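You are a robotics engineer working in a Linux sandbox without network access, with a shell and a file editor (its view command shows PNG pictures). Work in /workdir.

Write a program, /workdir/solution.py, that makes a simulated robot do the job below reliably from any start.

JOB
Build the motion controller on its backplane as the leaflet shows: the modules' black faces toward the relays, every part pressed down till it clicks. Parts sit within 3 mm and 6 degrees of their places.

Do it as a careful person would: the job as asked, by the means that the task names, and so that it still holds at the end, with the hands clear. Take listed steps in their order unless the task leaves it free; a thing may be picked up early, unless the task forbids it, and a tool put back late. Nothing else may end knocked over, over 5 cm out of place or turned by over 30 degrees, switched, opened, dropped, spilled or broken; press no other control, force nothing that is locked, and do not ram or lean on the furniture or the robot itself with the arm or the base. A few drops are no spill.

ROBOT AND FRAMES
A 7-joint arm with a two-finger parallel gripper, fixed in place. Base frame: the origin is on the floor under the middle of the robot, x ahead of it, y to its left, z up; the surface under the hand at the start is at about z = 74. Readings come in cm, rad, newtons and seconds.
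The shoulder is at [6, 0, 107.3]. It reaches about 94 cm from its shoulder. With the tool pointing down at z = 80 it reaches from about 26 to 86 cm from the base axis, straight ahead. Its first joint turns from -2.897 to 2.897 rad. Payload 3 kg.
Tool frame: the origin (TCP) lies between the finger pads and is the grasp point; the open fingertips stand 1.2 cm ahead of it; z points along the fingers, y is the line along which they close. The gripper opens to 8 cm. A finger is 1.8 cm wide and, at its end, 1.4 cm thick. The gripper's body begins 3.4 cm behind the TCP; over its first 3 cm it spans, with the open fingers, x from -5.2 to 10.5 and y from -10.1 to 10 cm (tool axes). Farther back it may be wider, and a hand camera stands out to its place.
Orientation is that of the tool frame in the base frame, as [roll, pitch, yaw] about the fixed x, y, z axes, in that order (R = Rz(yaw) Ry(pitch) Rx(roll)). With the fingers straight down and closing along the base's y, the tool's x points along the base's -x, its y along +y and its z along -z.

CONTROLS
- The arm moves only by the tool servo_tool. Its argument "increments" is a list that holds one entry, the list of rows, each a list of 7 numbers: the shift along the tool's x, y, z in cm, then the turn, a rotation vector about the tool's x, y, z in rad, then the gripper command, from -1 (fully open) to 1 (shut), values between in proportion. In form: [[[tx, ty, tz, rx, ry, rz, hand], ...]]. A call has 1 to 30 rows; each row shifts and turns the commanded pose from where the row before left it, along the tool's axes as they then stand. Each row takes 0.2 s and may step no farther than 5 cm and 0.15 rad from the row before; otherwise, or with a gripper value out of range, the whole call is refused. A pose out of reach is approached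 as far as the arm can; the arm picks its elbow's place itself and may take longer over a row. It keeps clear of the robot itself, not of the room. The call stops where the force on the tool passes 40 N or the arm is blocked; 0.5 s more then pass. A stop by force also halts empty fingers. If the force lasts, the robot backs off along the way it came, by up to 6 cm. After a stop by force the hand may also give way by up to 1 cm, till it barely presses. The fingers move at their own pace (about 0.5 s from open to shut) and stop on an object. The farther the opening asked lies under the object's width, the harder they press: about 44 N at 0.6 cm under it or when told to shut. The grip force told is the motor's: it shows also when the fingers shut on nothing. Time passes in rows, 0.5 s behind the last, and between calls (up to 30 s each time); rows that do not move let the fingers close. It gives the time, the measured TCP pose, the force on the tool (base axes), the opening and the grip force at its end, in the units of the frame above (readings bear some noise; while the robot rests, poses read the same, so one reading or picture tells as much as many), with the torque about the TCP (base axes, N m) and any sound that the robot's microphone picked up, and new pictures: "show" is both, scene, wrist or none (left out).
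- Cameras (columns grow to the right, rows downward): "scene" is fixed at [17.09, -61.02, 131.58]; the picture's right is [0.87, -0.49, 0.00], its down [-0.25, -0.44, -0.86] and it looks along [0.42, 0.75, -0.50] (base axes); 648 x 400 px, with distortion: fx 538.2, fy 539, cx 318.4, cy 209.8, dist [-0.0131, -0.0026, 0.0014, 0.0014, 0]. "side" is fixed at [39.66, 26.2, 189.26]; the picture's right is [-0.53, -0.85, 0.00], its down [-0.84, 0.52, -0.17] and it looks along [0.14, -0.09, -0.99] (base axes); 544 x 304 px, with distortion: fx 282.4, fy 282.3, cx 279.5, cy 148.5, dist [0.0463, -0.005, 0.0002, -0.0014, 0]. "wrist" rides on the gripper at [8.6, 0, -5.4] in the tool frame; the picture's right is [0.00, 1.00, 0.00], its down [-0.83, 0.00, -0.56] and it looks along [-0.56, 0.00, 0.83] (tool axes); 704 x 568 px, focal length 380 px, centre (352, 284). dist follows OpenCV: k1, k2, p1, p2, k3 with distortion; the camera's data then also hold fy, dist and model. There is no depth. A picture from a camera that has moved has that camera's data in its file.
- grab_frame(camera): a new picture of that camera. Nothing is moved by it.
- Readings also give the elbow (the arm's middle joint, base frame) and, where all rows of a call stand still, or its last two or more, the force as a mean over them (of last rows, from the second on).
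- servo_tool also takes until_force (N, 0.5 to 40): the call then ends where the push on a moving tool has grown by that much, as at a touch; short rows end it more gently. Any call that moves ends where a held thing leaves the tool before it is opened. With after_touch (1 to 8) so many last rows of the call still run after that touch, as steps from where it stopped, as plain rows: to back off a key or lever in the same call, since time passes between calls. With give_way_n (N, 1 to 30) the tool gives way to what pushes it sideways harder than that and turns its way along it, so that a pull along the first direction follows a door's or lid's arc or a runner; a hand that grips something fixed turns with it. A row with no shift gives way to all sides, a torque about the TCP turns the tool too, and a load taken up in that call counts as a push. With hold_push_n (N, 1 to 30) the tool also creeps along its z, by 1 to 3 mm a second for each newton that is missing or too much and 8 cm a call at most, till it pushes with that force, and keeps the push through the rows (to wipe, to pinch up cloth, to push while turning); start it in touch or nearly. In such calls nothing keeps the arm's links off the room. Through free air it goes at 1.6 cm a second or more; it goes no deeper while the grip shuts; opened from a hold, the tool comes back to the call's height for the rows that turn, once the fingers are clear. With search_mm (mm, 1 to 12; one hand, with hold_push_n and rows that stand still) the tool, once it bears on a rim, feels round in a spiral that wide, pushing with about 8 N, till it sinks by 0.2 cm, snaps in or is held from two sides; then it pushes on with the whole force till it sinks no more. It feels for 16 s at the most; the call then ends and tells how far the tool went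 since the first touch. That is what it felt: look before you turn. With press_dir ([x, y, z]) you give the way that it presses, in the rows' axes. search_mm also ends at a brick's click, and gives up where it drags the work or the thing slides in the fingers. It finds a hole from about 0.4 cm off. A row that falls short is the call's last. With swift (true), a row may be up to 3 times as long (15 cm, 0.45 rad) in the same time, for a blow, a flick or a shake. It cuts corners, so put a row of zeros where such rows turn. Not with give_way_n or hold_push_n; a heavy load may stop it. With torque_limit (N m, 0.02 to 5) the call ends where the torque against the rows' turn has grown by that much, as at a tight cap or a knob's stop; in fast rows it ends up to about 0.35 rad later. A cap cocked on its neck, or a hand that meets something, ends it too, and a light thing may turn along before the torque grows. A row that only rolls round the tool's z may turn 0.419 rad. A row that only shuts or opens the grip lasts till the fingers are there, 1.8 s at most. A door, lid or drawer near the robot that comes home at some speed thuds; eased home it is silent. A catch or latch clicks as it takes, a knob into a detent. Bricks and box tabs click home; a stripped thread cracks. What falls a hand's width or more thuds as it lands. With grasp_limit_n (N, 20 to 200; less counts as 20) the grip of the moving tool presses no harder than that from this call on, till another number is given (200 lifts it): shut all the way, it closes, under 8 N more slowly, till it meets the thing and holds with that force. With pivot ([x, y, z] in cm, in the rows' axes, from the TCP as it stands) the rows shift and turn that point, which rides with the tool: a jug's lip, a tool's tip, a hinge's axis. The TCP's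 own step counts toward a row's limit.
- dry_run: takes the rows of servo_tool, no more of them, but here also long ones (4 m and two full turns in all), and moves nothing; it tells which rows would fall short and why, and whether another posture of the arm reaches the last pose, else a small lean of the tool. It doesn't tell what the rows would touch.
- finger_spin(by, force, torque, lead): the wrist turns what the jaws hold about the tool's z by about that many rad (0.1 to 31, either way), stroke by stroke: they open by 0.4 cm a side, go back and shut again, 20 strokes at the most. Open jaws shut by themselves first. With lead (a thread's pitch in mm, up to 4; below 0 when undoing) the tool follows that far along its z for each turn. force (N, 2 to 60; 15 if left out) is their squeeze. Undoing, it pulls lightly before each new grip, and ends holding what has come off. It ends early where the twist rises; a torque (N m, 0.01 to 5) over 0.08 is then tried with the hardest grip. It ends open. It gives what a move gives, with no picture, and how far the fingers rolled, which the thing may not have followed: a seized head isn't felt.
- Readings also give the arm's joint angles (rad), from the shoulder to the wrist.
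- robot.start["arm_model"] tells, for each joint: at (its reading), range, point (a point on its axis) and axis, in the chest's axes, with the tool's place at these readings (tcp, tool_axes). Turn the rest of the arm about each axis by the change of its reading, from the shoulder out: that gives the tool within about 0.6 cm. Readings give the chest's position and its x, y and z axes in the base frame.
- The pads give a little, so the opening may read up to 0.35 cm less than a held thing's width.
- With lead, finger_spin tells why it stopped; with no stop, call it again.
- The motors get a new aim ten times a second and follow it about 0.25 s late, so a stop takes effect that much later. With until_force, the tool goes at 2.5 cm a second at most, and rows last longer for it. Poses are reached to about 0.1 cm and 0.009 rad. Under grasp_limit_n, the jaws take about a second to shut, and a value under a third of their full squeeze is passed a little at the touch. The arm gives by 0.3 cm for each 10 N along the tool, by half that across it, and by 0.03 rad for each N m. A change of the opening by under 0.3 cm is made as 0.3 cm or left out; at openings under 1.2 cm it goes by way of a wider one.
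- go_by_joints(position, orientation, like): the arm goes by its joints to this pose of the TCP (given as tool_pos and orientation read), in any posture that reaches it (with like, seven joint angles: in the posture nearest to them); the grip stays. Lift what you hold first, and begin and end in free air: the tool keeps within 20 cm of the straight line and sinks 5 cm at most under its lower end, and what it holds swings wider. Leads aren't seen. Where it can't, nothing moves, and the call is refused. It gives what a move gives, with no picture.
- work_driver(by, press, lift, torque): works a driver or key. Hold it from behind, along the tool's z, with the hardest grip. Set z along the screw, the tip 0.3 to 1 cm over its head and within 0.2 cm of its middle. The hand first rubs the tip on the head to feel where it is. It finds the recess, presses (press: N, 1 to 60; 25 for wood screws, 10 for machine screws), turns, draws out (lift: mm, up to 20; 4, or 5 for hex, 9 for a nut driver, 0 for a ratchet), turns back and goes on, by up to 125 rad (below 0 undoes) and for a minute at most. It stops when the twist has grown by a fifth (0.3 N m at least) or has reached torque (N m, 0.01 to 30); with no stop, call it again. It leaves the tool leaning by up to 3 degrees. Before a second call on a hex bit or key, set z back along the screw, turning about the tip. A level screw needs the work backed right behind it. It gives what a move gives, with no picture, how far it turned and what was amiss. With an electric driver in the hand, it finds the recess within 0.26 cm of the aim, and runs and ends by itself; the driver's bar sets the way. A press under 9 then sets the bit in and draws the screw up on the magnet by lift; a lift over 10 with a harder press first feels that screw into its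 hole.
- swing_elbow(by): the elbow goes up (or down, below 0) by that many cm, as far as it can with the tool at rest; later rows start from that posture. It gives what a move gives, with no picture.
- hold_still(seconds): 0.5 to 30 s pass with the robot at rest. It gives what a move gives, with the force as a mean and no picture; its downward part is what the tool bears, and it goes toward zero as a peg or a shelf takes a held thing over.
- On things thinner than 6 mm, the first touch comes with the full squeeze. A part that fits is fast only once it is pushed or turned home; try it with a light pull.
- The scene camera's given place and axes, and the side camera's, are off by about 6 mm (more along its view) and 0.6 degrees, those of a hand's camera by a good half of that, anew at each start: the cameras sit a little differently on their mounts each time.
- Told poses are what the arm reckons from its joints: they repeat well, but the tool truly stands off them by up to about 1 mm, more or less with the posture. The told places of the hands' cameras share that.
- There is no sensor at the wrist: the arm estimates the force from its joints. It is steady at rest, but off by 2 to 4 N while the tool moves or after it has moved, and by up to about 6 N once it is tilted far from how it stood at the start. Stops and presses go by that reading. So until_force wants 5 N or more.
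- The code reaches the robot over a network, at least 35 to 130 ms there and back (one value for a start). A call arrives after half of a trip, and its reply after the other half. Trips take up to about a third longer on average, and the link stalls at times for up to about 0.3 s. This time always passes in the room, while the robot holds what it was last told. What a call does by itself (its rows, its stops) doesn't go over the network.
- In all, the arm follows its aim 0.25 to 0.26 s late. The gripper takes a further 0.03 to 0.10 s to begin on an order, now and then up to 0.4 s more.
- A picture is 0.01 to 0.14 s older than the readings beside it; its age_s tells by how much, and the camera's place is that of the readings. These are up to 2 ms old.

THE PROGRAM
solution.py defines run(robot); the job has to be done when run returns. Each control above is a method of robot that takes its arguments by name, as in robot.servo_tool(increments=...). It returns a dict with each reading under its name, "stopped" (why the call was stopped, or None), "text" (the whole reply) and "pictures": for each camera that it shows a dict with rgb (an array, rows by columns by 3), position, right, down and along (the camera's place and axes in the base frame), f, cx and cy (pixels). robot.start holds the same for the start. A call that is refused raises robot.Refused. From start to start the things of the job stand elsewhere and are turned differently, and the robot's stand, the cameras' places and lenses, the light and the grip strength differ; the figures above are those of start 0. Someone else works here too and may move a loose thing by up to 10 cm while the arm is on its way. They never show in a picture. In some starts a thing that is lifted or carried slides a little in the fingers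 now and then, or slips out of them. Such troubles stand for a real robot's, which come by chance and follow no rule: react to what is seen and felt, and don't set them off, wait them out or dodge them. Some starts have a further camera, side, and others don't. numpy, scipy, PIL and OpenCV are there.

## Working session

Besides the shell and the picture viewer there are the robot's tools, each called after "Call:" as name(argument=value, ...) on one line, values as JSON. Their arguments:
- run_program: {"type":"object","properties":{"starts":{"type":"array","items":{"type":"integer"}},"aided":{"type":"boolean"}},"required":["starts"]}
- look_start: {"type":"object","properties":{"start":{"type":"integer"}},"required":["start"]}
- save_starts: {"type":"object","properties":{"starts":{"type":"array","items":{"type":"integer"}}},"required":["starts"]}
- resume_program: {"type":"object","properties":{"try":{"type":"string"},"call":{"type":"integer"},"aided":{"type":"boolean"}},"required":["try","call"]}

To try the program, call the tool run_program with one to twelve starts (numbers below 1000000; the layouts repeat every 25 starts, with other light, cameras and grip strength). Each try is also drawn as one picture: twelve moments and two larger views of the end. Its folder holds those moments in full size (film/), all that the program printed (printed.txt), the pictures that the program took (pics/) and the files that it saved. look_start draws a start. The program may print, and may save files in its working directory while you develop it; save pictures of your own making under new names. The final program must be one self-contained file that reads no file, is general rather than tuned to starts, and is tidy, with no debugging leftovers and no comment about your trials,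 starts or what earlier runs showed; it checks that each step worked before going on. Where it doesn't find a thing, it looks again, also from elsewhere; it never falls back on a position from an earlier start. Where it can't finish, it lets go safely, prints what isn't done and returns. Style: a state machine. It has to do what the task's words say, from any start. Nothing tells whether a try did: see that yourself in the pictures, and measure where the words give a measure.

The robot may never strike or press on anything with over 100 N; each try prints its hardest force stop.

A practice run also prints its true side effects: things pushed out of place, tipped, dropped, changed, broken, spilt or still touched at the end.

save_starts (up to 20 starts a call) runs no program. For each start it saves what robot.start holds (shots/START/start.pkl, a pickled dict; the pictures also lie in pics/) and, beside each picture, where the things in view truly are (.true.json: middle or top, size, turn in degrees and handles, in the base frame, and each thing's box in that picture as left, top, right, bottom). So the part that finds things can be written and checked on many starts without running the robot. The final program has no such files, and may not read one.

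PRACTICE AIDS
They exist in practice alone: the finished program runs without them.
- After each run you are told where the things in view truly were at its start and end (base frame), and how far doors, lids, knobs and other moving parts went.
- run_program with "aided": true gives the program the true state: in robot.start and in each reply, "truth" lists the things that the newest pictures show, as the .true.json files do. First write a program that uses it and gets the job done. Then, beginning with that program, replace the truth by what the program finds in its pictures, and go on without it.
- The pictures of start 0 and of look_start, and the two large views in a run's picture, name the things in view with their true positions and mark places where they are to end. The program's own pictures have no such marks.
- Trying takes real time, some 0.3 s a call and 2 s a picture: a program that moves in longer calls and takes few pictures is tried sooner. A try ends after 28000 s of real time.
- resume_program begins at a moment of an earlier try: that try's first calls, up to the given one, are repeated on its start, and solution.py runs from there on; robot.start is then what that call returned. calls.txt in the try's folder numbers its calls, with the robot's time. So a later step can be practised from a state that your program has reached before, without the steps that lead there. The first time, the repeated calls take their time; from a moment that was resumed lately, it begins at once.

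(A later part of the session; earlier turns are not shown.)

```bash
cd /workdir && cat src/c_vision.py
```

```text
# ---------------------------------------------------------------------------- seeing

HUES = {BLUE: 130, PURPLE: 52, RED: -7, ORANGE: -57, YELLOW: -81, GREEN: -145}


def tints(rgb):
    """Red and blue against green, and brightness, all as logarithms."""
    logs = np.log(cv2.GaussianBlur(rgb.astype(np.float32), (0, 0), 0.8) + 6)
    return logs[..., 0] - logs[..., 1], logs[..., 2] - logs[..., 1], logs.max(2)


def table_tint(rgb):
    """The tints of the table's blue-green top, or None if the picture shows too little of it."""
    red, blue, light = tints(rgb)
    top = (red < -0.12) & (red > -0.7) & (np.abs(blue) < 0.2)
    return [float(np.median(c[top])) for c in (red, blue, light)] if top.mean() > 0.03 else None


def colour_labels(rgb, tint):
    red, blue, light = tints(rgb)
    red, blue = red - tint[0], blue - tint[1]
    table = (red < 0.12) & (red > -0.2) & (np.abs(blue) < 0.11)
    small = [cv2.GaussianBlur(cv2.resize(c.astype(np.float32), None, fx=0.125, fy=0.125,
                                         interpolation=cv2.INTER_AREA), (0, 0), 3)
             for c in (table * light, table)]
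    light = light - cv2.resize((small[0] + 1e-3 * tint[2]) / (small[1] + 1e-3), rgb.shape[1::-1])
    red = red - 0.25
    hue, strength = np.arctan2(blue, red), np.hypot(red, blue)
    nearest = np.argmax([np.cos(hue - angle * DEG) for angle in HUES.values()], axis=0)
    labels = np.array(list(HUES), np.uint8)[nearest]
    pale = strength < 0.27
    labels[pale] = np.where(light > 0.22, WHITE, GREY)[pale]
    labels[(pale & (light < -0.6)) | ((strength < 0.45) & (light < -0.9))] = BLACK
    labels[table & (light > -0.9)] = TABLE
    return labels


def told_camera(picture):
    axes = np.array([picture["right"], picture["down"], picture["along"]]).T
    return pose(Rotation.from_matrix(axes).as_matrix(), picture["position"])


class View:
    """A picture, with the pose of its camera and what is in the way of it."""

    def __init__(self, picture, frame, tint=None, tool=None, fingers=Boxes()):
        self.frame, self.tool, self.fingers = frame, tool, fingers
        self.focal = np.array([picture["f"], picture.get("fy", picture["f"])])
        self.centre = np.array([picture["cx"], picture["cy"]]) - 0.5
        rgb = np.asarray(picture["rgb"])
        if "dist" in picture:
            lens = np.array([[self.focal[0], 0, self.centre[0]], [0, self.focal[1], self.centre[1]],
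                             [0, 0, 1]])
            rgb = cv2.undistort(rgb, lens, np.array(picture["dist"], float))
        self.rgb, self.size = rgb, np.array(rgb.shape[1::-1])
        self.tint = tint or table_tint(rgb) or [-0.25, 0.0, 4.8]
        self.tones = cv2.GaussianBlur(np.sqrt(rgb.astype(np.float32) / 255), (0, 0), 0.7)
        self.labels = colour_labels(rgb, self.tint)
        self.labels[self.cover(fingers)] = UNSEEN

    @property
    def eye(self):
        return self.frame[:3, 3]

    def pixels(self, local):
        """Where points, given in the camera's frame, show."""
        depth = local[..., 2:]
        return np.where(depth > 0.5, local[..., :2] / np.maximum(depth, 0.5) * self.focal + self.centre, -1e4)

    def project(self, points):
        return self.pixels((points - self.eye) @ self.frame[:3, :3])

    def rays(self, pixels):
        flat = (pixels - self.centre) / self.focal
        return np.column_stack([flat, np.ones(len(flat))]) @ self.frame[:3, :3].T

    def inside(self, pixels, border=0):
        return ((pixels >= border) & (pixels <= self.size - 1 - border)).all(-1)

    def labels_at(self, pixels):
        u, v = np.moveaxis(np.clip(np.rint(pixels), 0, self.size - 1).astype(int), -1, 0)
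        return np.where(self.inside(pixels), self.labels[v, u], UNSEEN)

    def tones_at(self, pixels):
        return cv2.remap(self.tones, pixels.astype(np.float32), None, cv2.INTER_CUBIC)

    def cover(self, boxes):
        """The pixels that the boxes cover."""
        mask = np.zeros(self.size[::-1], np.uint8)
        for corners in (boxes.corners() - self.eye) @ self.frame[:3, :3]:
            ahead, behind = corners[corners[:, 2] > 1], corners[corners[:, 2] <= 1]
            cuts = [a + (b - a) * (a[2] - 1) / (a[2] - b[2]) for a in ahead for b in behind]
            if len(ahead):
                points = np.rint(self.pixels(np.array([*ahead, *cuts]))).astype(np.int32)
                cv2.fillConvexPoly(mask, cv2.convexHull(points), 1)
        return mask > 0

    def nearest_edges(self, points, ways, reach):
        """For edge points in the camera's frame: the picture's edge across each, if there is one."""
        at = self.pixels(points)
        along = self.pixels(points + 0.05 * ways) - at
        along /= np.linalg.norm(along, axis=1, keepdims=True) + 1e-9
        normals = along[:, ::-1] * [-1, 1]
        steps = np.arange(-reach - 1, reach + 1.01, 0.5)
        line = at[:, None] + normals[:, None] * steps[:, None]
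        profile = sum(self.tones_at(line + side * along[:, None]) for side in (-1.5, 0, 1.5)) / 3
        slope, steps = np.linalg.norm(profile[:, 2:] - profile[:, :-2], axis=2), steps[1:-1]
        peaks = (slope[:, 1:-1] >= slope[:, :-2]) & (slope[:, 1:-1] >= slope[:, 2:]) & (slope[:, 1:-1] > 0.01)
        merit = peaks * np.minimum(slope[:, 1:-1], 0.015 * reach + 0.02) * np.exp(-(steps[1:-1] / reach) ** 2)
        best = merit.argmax(1) + 1
        a, b, c = (slope[np.arange(len(best)), best + i] for i in (-1, 0, 1))
        offsets = steps[best] + 0.25 * (a - c) / np.minimum(a - 2 * b + c, -1e-6)
        return at + normals * offsets[:, None], normals, peaks.any(1)


def nudged(change):
    return pose(spin(change[3:]), change[:3])


def fit_edges(edges, solid, views, poses_of, spread, reaches, around=Boxes()):
    """Adjusts numbers till a thing's edges lie on the edges in the pictures.

    poses_of(numbers) gives the thing's pose in each view's camera frame, and spread says how
    far each number may be off.  Returns the numbers and the share of the edges that was found.
    """
    numbers, spread = np.zeros(len(spread)), np.array(spread, float)
    share = 0.0
    for reach in reaches:
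        sights, expected, found = [], 0, 0
        for index, (view, local) in enumerate(zip(views, poses_of(numbers))):
            points = moved(local, edges.points)
            shown = (view.inside(view.pixels(points), 6) & ~solid.hide(edges.points, inverse(local)[:3, 3])
                     & ~(around + view.fingers).hide(moved(view.frame, points), view.eye))
            if shown.any():
                goals, normals, ok = view.nearest_edges(points[shown], edges.ways[shown] @ local[:3, :3].T, reach)
                sights.append((index, edges.points[shown][ok], goals[ok], normals[ok]))
                expected += shown.sum()
                found += ok.sum()
        if found < 12:
            return numbers, 0.0

        def misses(trial):
            poses = poses_of(trial)
            return np.concatenate([((views[i].pixels(moved(poses[i], points)) - goals) * normals).sum(1)
                                   for i, points, goals, normals in sights])

        miss = misses(numbers)
        slope = np.array([(misses(numbers + step) - miss) / 1e-4 for step in 1e-4 * np.eye(len(spread))])
        for width in (reach / 2, reach / 3, reach / 4):
            weighted = slope / (1 + (miss / width) ** 2)
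            step = -np.linalg.solve(weighted @ slope.T + np.diag(spread ** -2), weighted @ miss + numbers / spread ** 2)
            numbers, miss = numbers + step, miss + step @ slope
        share = float((np.abs(miss) < 1.2).sum() / expected)
    return numbers, share


def fit_pose(edges, solid, views, frame, about, spread, reaches, around=Boxes()):
    """Fits a pose by shifts along, and turns about, the axes of the frame `about`."""
    cameras = [inverse(view.frame) @ about for view in views]
    rest = inverse(about) @ frame
    change, share = fit_edges(edges, solid, views, lambda c: [camera @ nudged(c) @ rest for camera in cameras],
                              np.maximum(spread, 1e-6), reaches, around)
    return about @ nudged(change) @ rest, share


# ---------------------------------------------------------------------------- finding the fixtures

def plate_pattern(x, y):
    """What the backplane and the table round it look like from above, as weights per label."""
    plate = (np.abs(x) < 14.2) & (np.abs(y) < 8.0)
    rim = ~plate & (np.abs(x) < 17.5) & (np.abs(y) < 11.3)
    rails = (np.abs(x) < 13) & ((np.abs(y - BAY_Y) < 3.5) | (np.abs(y - SOCKET_Y) < 2.0))
    contacts = np.any([(np.abs(x - at) < width / 2 - 0.5) & (np.abs(y - BAY_Y) < 1.8)
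                       for *_, width, at in BAYS], axis=0)
    return {(TABLE,): 1.5 * rim - plate, (BLACK,): 1.0 * (rails & ~contacts) - rim,
            (GREY, WHITE): 0.7 * plate - 0.5 * rails - 0.5 * rim,
            (YELLOW, ORANGE): 4.0 * contacts - 0.5 * (plate & ~contacts)}


def plate_guesses(views, floor, middle, span, cell):
    """Poses near `middle` at which the views match the backplane's pattern, the best first."""
    steps = np.arange(-span - 21, span + 21, cell)
    ground = np.stack([*np.meshgrid(middle[0] + steps, middle[1] + steps, indexing="ij"),
                       np.full((len(steps),) * 2, floor + RAIL_TOP)], -1)
    seen = np.array([view.labels_at(view.project(ground)) for view in views])
    shown = np.maximum((seen != UNSEEN).sum(0), 1)
    near = np.arange(-round(20 / cell), round(20 / cell) + 1) * cell
    x, y = np.meshgrid(near, near, indexing="ij")
    maps = {kinds: (np.isin(seen, kinds).sum(0) / shown).astype(np.float32) for kinds in plate_pattern(x, y)}
    guesses = []
    for yaw in np.arange(0, 360, 5) * DEG:
        pattern = plate_pattern(x * math.cos(yaw) + y * math.sin(yaw), y * math.cos(yaw) - x * math.sin(yaw))
        match = sum(cv2.matchTemplate(maps[kinds], weights.astype(np.float32), cv2.TM_CCORR)
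                    for kinds, weights in pattern.items())
        i, j = np.array(np.unravel_index(match.argmax(), match.shape)) + len(near) // 2
        guesses.append((match.max() * cell ** 2, pose(spin(Z * yaw), [*ground[i, j, :2], floor])))
    return sorted(guesses, key=lambda guess: -guess[0])


def fit_plate(view, guess):
    return fit_pose(PLATE_EDGES, PLATE_RELIEF, [view], guess, guess, [2, 2, 1, 0, 0, 0.1],
                    [12, 9, 6, 6, 4, 3, 2])


def calibrate(views, plate, mount):
    """Fits the backplane's pose and the camera's place on the hand, taking in the nearer views last."""
    views = sorted(views, key=lambda view: -np.linalg.norm(view.eye - plate[:3, 3]))
    share = 0.0
    for count in (*range(min(5, len(views)), len(views) + 1, 2), len(views)):
        def poses_of(change):
            return [inverse(view.tool @ mount @ nudged(change[6:])) @ plate @ nudged(change[:6])
                    for view in views[:count]]

        change, share = fit_edges(PLATE_EDGES, PLATE_RELIEF, views[:count], poses_of,
                                  [1, 1, 1, 1e-6, 1e-6, 0.05] + [0.2] * 3 + [0.007] * 3, [12, 8, 5, 3, 2])
        plate, mount = plate @ nudged(change[:6]), mount @ nudged(change[6:])
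    return plate, mount, share


def find_leaflet(views, plate):
    """The pose of the leaflet behind the backplane: paper above its foot, table before it."""
    across, up = np.linspace(-20.5, 20.5, 15), spin(X * -LEAFLET_LEAN) @ Z
    paper = np.array([x * X + h * up for x in across for h in (0.6, 2.0, 5.0)])
    table = np.vstack([patch(across, [-0.7, -2.0], 0), patch([-24, -22.2, 22.2, 24], [0.5, 1.5, 2.5], 0)])
    best, merit = np.array([0.0, 22.0, 0.0]), 0.0
    for scale, count in ((1.5, 9), (0.5, 4)):
        steps = np.arange(-count, count + 1) * scale
        trials = best + patch(steps, steps, steps * 1.5 * DEG)
        frames = plate @ np.array([pose(spin(Z * yaw), [x, y, 0]) for x, y, yaw in trials])
        scores, counts = 0.0, 1.0
        for points, sign in ((paper, -1), (table, 1)):
            points = points @ frames[:, :3, :3].transpose(0, 2, 1) + frames[:, None, :3, 3]
            for view in views:
                labels = view.labels_at(view.project(points))
                scores += sign * (2 * (labels == TABLE).sum(1) - (labels != UNSEEN).sum(1))
                counts += (labels != UNSEEN).sum(1)
        scores = scores / (counts + 30)
        best, merit = trials[scores.argmax()], scores.max()
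    return plate @ pose(spin(Z * best[2]), [*best[:2], 0]), merit


# ---------------------------------------------------------------------------- finding the parts

def label_gains(marked):
    """How much a pixel of the second label speaks for a surface of the first."""
    gains = np.zeros((SHEEN + 1, UNSEEN + 1), np.float32)
    colours = np.arange(BLACK, UNSEEN)
    gains[np.ix_(colours, colours)] = -0.1
    gains[colours, TABLE] = -1.0
    gains[colours, BLACK] = 0.6 if marked else -0.2
    gains[colours, GREY] = 0.15
    gains[colours, colours] = 1.0
    for surface, pixel, gain in ((WHITE, GREY, 0.85), (GREY, WHITE, 0.8), (GREY, BLACK, 0.7), (GREY, TABLE, -0.6),
                                 (BLACK, GREY, 0.25), (YELLOW, ORANGE, 0.6), (ORANGE, YELLOW, 0.4),
                                 (ORANGE, RED, 0.5), (RED, ORANGE, 0.4)):
        gains[surface, pixel] = gain
    gains[METAL, [TABLE, GREY, WHITE]] = -0.7, 1.0, 1.0
    gains[GLARE, [TABLE, BLACK, GREY]] = -1.0, 1.0, 0.9
    gains[SHEEN, [TABLE, BLACK, GREY]] = -0.2, 1.0, 0.5
    return gains


GAINS = {marked: label_gains(marked) for marked in (False, True)}
HALF_TURNS = [np.eye(4)] + [turned(axis, math.pi) for axis in (X, Y, Z)]


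def own_labels(shape):
    """The labels by which a shape is first noticed."""
    return (WHITE, GREY, BLACK) if shape.colour in (WHITE, GREY, BLACK) else (shape.colour,)


def surfaces(shape, frames, eye, rays):
    """The look of what each ray meets with the shape in each frame, and its distance: [frame, ray].

    Upright faces mirror the table if they are of metal, and a little if they are black;
    black ones glare where they face the camera.
    """
    rot = frames[:, :3, :3].astype(np.float32)
    start = (eye - frames[:, :3, 3]).astype(np.float32)[:, None] @ rot
    pace = 1 / ((rays / np.linalg.norm(rays, axis=1, keepdims=True)).astype(np.float32) @ rot + 1e-9)
    looks = np.full(pace.shape[:2], TABLE)
    depth = np.full(pace.shape[:2], np.inf, np.float32)
    for middle, half, colour in zip(shape.boxes.middle, shape.boxes.half, shape.colours):
        if colour == UNSEEN:
            continue
        mid, wide = (middle.astype(np.float32) - start) * pace, half.astype(np.float32) * np.abs(pace)
        a, b = mid - wide, mid + wide
        enter = np.maximum(np.maximum(a[..., 0], a[..., 1]), a[..., 2])
        met = (np.minimum(np.minimum(b[..., 0], b[..., 1]), b[..., 2]) > enter) & (enter < depth)
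        frame, ray = np.nonzero(met)
        look, depth[met] = np.full(len(ray), colour), enter[met]
        if colour in (METAL, BLACK):
            face = a[met].argmax(1)
< truncated lines 296-320 >
...ys * (self.middle[2] - self.view.eye[2]) / np.minimum(self.rays[:, 2:], -0.05)
        frames = frames.copy()
        if self.own.any():
            frames[:, :3, 3] += (ground[self.own].mean(0) - met @ ground / np.maximum(met.sum(1), 1)[:, None]) * [1, 1, 0]
        return frames

    def compare(self, frames):
        """For each frame: how well it agrees (1 at best), and how much of the shape is in sight."""
        colours = surfaces(self.shape, frames, self.view.eye, self.rays)[0]
        met, seen = colours != TABLE, self.labels != UNSEEN
        area = (met & seen).sum(1)
        gain = GAINS[bool(self.shape.marks)][colours, self.labels].sum(1)
        return gain / (area + (~met & self.own).sum(1) + 8), area / np.maximum(met.sum(1), 1)


def slid(frame, middle, changes):
    """Copies of a pose, shifted along the table and turned about its middle by (x, y, yaw)."""
    out = np.tile(np.eye(4), (len(changes), 1, 1))
    out[:, :3, :3] = Rotation.from_rotvec(changes[:, 2:] * Z).as_matrix()
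    centre = moved(frame, middle)
    out[:, :3, 3] = centre + changes * [1, 1, 0] - out[:, :3, :3] @ centre
    return out @ frame


def climb(window, frame, steps):
    """Slides a pose over the table till it agrees best with the window."""
    stencil = patch(*[(0, -1, 1)] * 3)
    agreement = sight = 0.0
    for step in steps:
        for _ in range(4):
            frames = slid(frame, window.shape.middle, stencil * [step, step, 1.6 * step / max(window.shape.size)])
            agreements, sights = window.compare(frames)
            best = agreements.argmax()
            frame, agreement, sight = frames[best], agreements[best], sights[best]
            if best == 0:
                break
    return frame, agreement, sight


def mark_contrast(view, shape, frame, around):
    """How clearly the shape's dark marks show where this pose would put them."""
    total = 0.0
    for dark, plain, normal in shape.marks:
        way = view.eye - moved(frame, dark.mean(0))
        facing = way @ frame[:3, :3] @ normal / np.linalg.norm(way)
        points = moved(frame, np.vstack([dark, plain]))
        pixels = view.project(points)
        shown = view.inside(pixels) & ~(around + view.fingers).hide(points, view.eye)
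        if facing > 0.15 and shown.mean() > 0.6:
            light = np.where(shown, np.log(np.abs(view.tones_at(pixels[None])[0]).max(1) + 0.03), np.nan)
            if shown[:len(dark)].any() and shown[len(dark):].any():
                contrast = np.nanmean(light[len(dark):]) - np.nanmean(light[:len(dark)])
                total += np.clip(contrast, -0.15, 0.15) * min(facing, 0.5) * 30 / np.linalg.norm(way)
    return total


def half_turns(shape, frame):
    """The four poses in which a shape's hull fills the same room."""
    return np.array([frame @ shifted(shape.middle) @ turn @ shifted(-shape.middle) for turn in HALF_TURNS])


def match_resting(view, shape, pixel, floor, masked):
    """The resting pose that best explains the pixels round a blob's middle."""
    ray = view.rays(pixel[None])[0]
    boxy = len(shape.boxes) == 1
    results = []
    for up in (X, Y, Z) if boxy else (X, Y, Z, -Z):
        height = floor + np.abs(up) @ shape.size / 2
        middle = view.eye + ray * (height - view.eye[2]) / ray[2]
        frames = np.array([shape.resting(up, yaw, middle, floor)
                           for yaw in np.arange(0, 180 if boxy or up[2] else 360, 15) * DEG])
        window = Window(view, shape, middle, masked)
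        frames = window.centred(frames)
        scores = window.compare(frames)[0]
        if scores.max() > 0.25:
            opposite = (scores.argmax() + len(frames) // 2) % len(frames)
            results += [climb(window, frames[i], (0.2, 0.08)) for i in {scores.argmax(), opposite}]
    return results


def blobs(view, labels, masked, least):
    """The middles and areas of the patches that have one of the labels."""
    mask = (np.isin(view.labels, labels) & ~masked).astype(np.uint8)
    mask = cv2.morphologyEx(cv2.morphologyEx(mask, cv2.MORPH_OPEN, np.ones((3, 3))), cv2.MORPH_CLOSE, np.ones((3, 3)))
    _, _, stats, middles = cv2.connectedComponentsWithStats(mask)
    return [(middle, area) for middle, area in zip(middles[1:], stats[1:, 4]) if area >= least]


def table_around(view, hull, masked):
    """The share of bare table in a narrow band round a box."""
    band = view.labels[view.cover(hull.grown(0.5)) & ~view.cover(hull.grown(0.2)) & ~masked]
    return (band == TABLE).sum() / max((band != UNSEEN).sum(), 1)


class Sighting:
    """A part seen in one view."""

    def __init__(self, shape, frame, agreement, sight):
        self.shape, self.pose, self.agreement, self.sight = shape, frame, agreement, sight
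        self.middle = moved(frame, shape.middle)


def find_parts(view, shapes, plate, masked):
    """Every part that rests on the table in the view, outside the masked pixels."""
    floor, masked, found = plate[2, 3], masked.copy(), []
    for large, labels in sorted({(max(s.size) > 5, own_labels(s)) for s in shapes}, key=lambda g: (not g[0], len(g[1]), g)):
        kinds = [s for s in shapes if (max(s.size) > 5, own_labels(s)) == (large, labels)]
        for pixel, area in blobs(view, labels, masked, 25):
            ray = view.rays(pixel[None])[0]
            depth = (floor + 1.5 - view.eye[2]) / min(ray[2], -1e-6)
            x, y, _ = moved(inverse(plate), view.eye + depth * ray)
            if not (ray[2] < -0.3 and depth * np.linalg.norm(ray) < 58 and TABLE_SPAN[0] < x < TABLE_SPAN[1]
                    and TABLE_SPAN[2] < y < TABLE_SPAN[3]):
                continue
            area *= (depth / view.focal[0]) ** 2 / np.linalg.norm(ray)
            options = [Sighting(s, *match) for s in kinds
                       if 0.3 * s.body_size.prod() / s.body_size.max() < area < 4 * s.size.prod() / s.size.min()
                       for match in match_resting(view, s, pixel, floor, masked)]
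            best = max(options, key=lambda o: o.agreement + 0.04 * abs(o.pose[2, 0]), default=None)
            if best and best.agreement > 0.5 and best.sight > (0.8 if large else 0.95):
                hull = best.shape.hull.at(best.pose)
                if table_around(view, hull, masked) > 0.55:
                    found.append(best)
                    masked |= view.cover(hull.grown(0.15))
    return found


# ---------------------------------------------------------------------------- finding a part in any pose

def likeness(marked):
    """Which labels a surface of each look may get."""
    allowed = GAINS[marked] >= 0.4
    allowed[UNSEEN] = allowed[:, UNSEEN] = allowed[[TABLE, SHEEN], TABLE] = True
    return allowed


class Clues:
    """Which pixels of a view the known things account for, and how far off these things are.

    Colours tell it, and better still an earlier view from the same place, if there is one.
    """

    def __init__(self, view, scenery, earlier=()):
        self.view, shape = view, view.labels.shape
        rays = view.rays(patch(*map(np.arange, shape), 0)[:, 1::-1])
        rays /= np.linalg.norm(rays, axis=1, keepdims=True)
        depth, looks, upright = np.full(len(rays), 200.0), np.full(len(rays), UNSEEN), np.zeros(len(rays), bool)
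        for box, look in ((boxes[i], look) for boxes, look in scenery for i in range(len(boxes))):
            index = np.flatnonzero(view.cover(box))
            pace = 1 / (rays[index] @ box.rot[0] + 1e-9)
            enter = -box.local(view.eye[None])[0] * pace - box.half * np.abs(pace)
            nearer = enter.max(1) < depth[index]
            index, enter = index[nearer], enter[nearer]
            depth[index], looks[index], upright[index] = enter.max(1), look, enter.argmax(1) < 2
        self.depth, self.looks = depth.reshape(shape).astype(np.float32), looks.reshape(shape)
        self.explained, self.unchanged = np.zeros(shape, bool), np.zeros(shape, bool)
        for look, where in [(look, looks == look) for look in np.unique(looks)] + [(GLARE, upright)]:
            near = cv2.dilate(where.reshape(shape).astype(np.uint8), np.ones((5, 5))) > 0
            self.explained |= near & likeness(False)[look][view.labels]
        for before in earlier:
            distance, angle = apart(before.view.frame, view.frame)
            if distance < 1.5 and angle < 0.06:
                self.compare(before, (view.eye + rays * depth[:, None]).reshape(*shape, 3))

    def compare(self, before, points):
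        pixels = before.view.project(points).astype(np.float32)
        depth, tones = (cv2.remap(image, pixels, None, cv2.INTER_LINEAR) for image in (before.depth, before.view.tones))
        same = ((np.abs(depth - np.linalg.norm(points - before.view.eye, axis=2)) < 0.5)
                & (before.view.labels_at(pixels) != UNSEEN) & (self.view.labels != UNSEEN))
        same = cv2.erode(cv2.morphologyEx(same.astype(np.uint8), cv2.MORPH_CLOSE, np.ones((3, 3))), np.ones((5, 5))) > 0
        if same.any():
            now = self.view.tones * (np.median(tones[same], 0) / np.median(self.view.tones[same], 0))
            change = np.maximum(now - cv2.dilate(tones, np.ones((3, 3))), cv2.erode(tones, np.ones((3, 3))) - now).max(2)
            self.unchanged = same & (change < 0.012)
            self.explained = (self.explained & ~(same & (change > 0.035))) | self.unchanged

    def at(self, pixels, shape):
        """How much each pixel speaks for each look of a shape's surface, and the depth behind it."""
        u, v = np.clip(np.rint(pixels), 0, self.view.size - 1).astype(int).T
        labels, explained = self.view.labels_at(pixels), self.explained[v, u]
        telling = GAINS[False][:, labels] >= 0.8
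        gains = np.where(likeness(bool(shape.marks))[:, labels],
                         1.0 * (telling & ~explained) - 0.2 * (self.unchanged[v, u] & (labels != UNSEEN)),
                         -0.5 - 0.5 * explained)
        gains[TABLE] = 0
        return gains.astype(np.float32), self.depth[v, u]


def likely_places(clues, shape, grid, cell):
    """The points of a grid [x, y, z, 3] where the views agree best on an unknown thing like the shape."""
    points, votes = grid.reshape(-1, 3), 0.0
    for clue in clues:
        gains, depth = clue.at(clue.view.project(points), shape)
        distance = np.linalg.norm(points - clue.view.eye, axis=1)
        looks = [SHEEN, METAL] if shape.colour == BLACK else [shape.colour]
        votes = votes + gains[looks].max(0) * (distance < np.minimum(depth, 50))
    votes = ndimage.gaussian_filter(votes.reshape(grid.shape[:3]), 0.2 * min(shape.size) / cell + 0.3)
    peaks = (votes == ndimage.maximum_filter(votes, int(max(shape.size) / cell) | 1)) & (votes > 0.5)
    return sorted(zip(votes[peaks], grid[peaks]), key=lambda place: -place[0])


class Witness:
    """The clues of one view round a place, against which any pose of a shape can be tried."""

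    def __init__(self, clue, shape, middle):
        view, radius = clue.view, 0.6 * np.linalg.norm(shape.size) + 0.6
        around = view.project(middle + radius * np.vstack([view.frame[:3, :2].T, -view.frame[:3, :2].T]))
        pixels = patch(*np.linspace(around.min(0), around.max(0), 28).T, 0)[:, :2]
        self.view, self.shape, self.rays = view, shape, view.rays(pixels)
        self.gains, self.depth = clue.at(pixels, shape)
        self.gains *= (2 * radius / 27) ** 2 / (shape.size @ np.roll(shape.size, 1) / 2)
        self.offer = self.gains[[GLARE if c == BLACK else c for c in shape.colours]].max(0).clip(0).sum()

    def support(self, frames):
        """The area that speaks for each frame, less that against it, in outlines of the shape."""
        looks, depth = surfaces(self.shape, frames, self.view.eye, self.rays)
        return (self.gains[looks, np.arange(len(self.rays))] * (depth < self.depth + 0.2)).sum(1)


def search_pose(clues, shape, place, solids):
    """The pose near a place that the views support best, that support, and the share of edges found."""
    witnesses = [Witness(clue, shape, place) for clue in clues if clue.view.inside(clue.view.project(place))]
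    witnesses = sorted(witnesses, key=lambda w: -min(w.offer, 0.6) / np.linalg.norm(w.view.eye - place))[:5]
    if len(witnesses) < 2:
        return None, 0.0, 0.0
    solids = solids[solids.distances(place[None])[:, 0] < max(shape.size) + 2]
    chance, size = np.random.default_rng(0), max(shape.size)

    def merits(frames):
        gap = gaps(shape.boxes[-1], frames, solids, 1.0)
        return (np.mean([w.support(frames) for w in witnesses], 0) + 0.4 * np.minimum(gap + 0.05, 0)
                - 0.2 * np.maximum(gaps(shape.hull, frames, solids, 2.0) - 0.15, 0))

    def scattered(frames, count, shift, turn):
        frames = np.repeat(frames @ shifted(shape.middle), count, 0)
        shaken = (np.arange(len(frames)) % count > 0)[:, None]
        frames[:, :3, :3] @= Rotation.from_rotvec(shaken * chance.normal(0, turn, (len(frames), 3))).as_matrix()
        frames[:, :3, 3] += shaken * chance.normal(0, shift, (len(frames), 3))
        return frames @ shifted(-shape.middle)

    frames = scattered(shifted(place - shape.middle)[None], 1200, 0.12 * size, 3.0)
    scores = merits(frames)
    for keep, count, spread in ((40, 16, 1.0), (30, 16, 0.8), (20, 20, 0.6), (12, 24, 0.45), (8, 30, 0.3), (6, 30, 0.2),
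                                (4, 40, 0.12)):
        trials = scattered(frames[np.argsort(-scores)[:keep]], count, 0.08 * size * spread, 0.25 * spread)
        scores = merits(trials).reshape(keep, count)
        frames, scores = trials[np.arange(keep) * count + scores.argmax(1)], scores.max(1)
    views = [witness.view for witness in witnesses]
    fits = [fit_freely(shape, frame, views, solids) for frame in frames]
    scores = merits(np.array([frame for frame, _ in fits]))
    best = np.argmax(scores + [share for _, share in fits])
    turns = half_turns(shape, fits[best][0])
    marks = [sum(mark_contrast(view, shape, turn, solids.grown(-0.1)) for view in views) for turn in turns]
    return turns[np.argmax(marks) if shape.keyed else 0], scores[best], fits[best][1]


def fit_freely(shape, frame, views, solids):
    return fit_pose(shape.edges, shape.boxes.grown(-0.02), views, frame, shifted(moved(frame, shape.middle)),
                    [0.15] * 3 + [0.1] * 3, [5, 4, 3, 2], solids.grown(-0.1))


def colour_share(views, shape, frame, solids):
    """Of the pixels in which a part's body should show, the share that has its colour; 1 if there are none."""
    middle, half = shape.body_middle, shape.body_size / 2
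    inner = np.linspace(-0.8, 0.8, 5)
    points = moved(frame, middle + half * patch(inner, inner, np.linspace(0.2, 0.9, 4)))
    labels = np.concatenate([view.labels_at(view.project(points[~solids.grown(-0.05).hide(points, view.eye)]))
                             for view in views])
    labels = labels[labels != UNSEEN]
    return likeness(True)[SHEEN if shape.colour == BLACK else shape.colour][labels].mean() if len(labels) else 1.0
```

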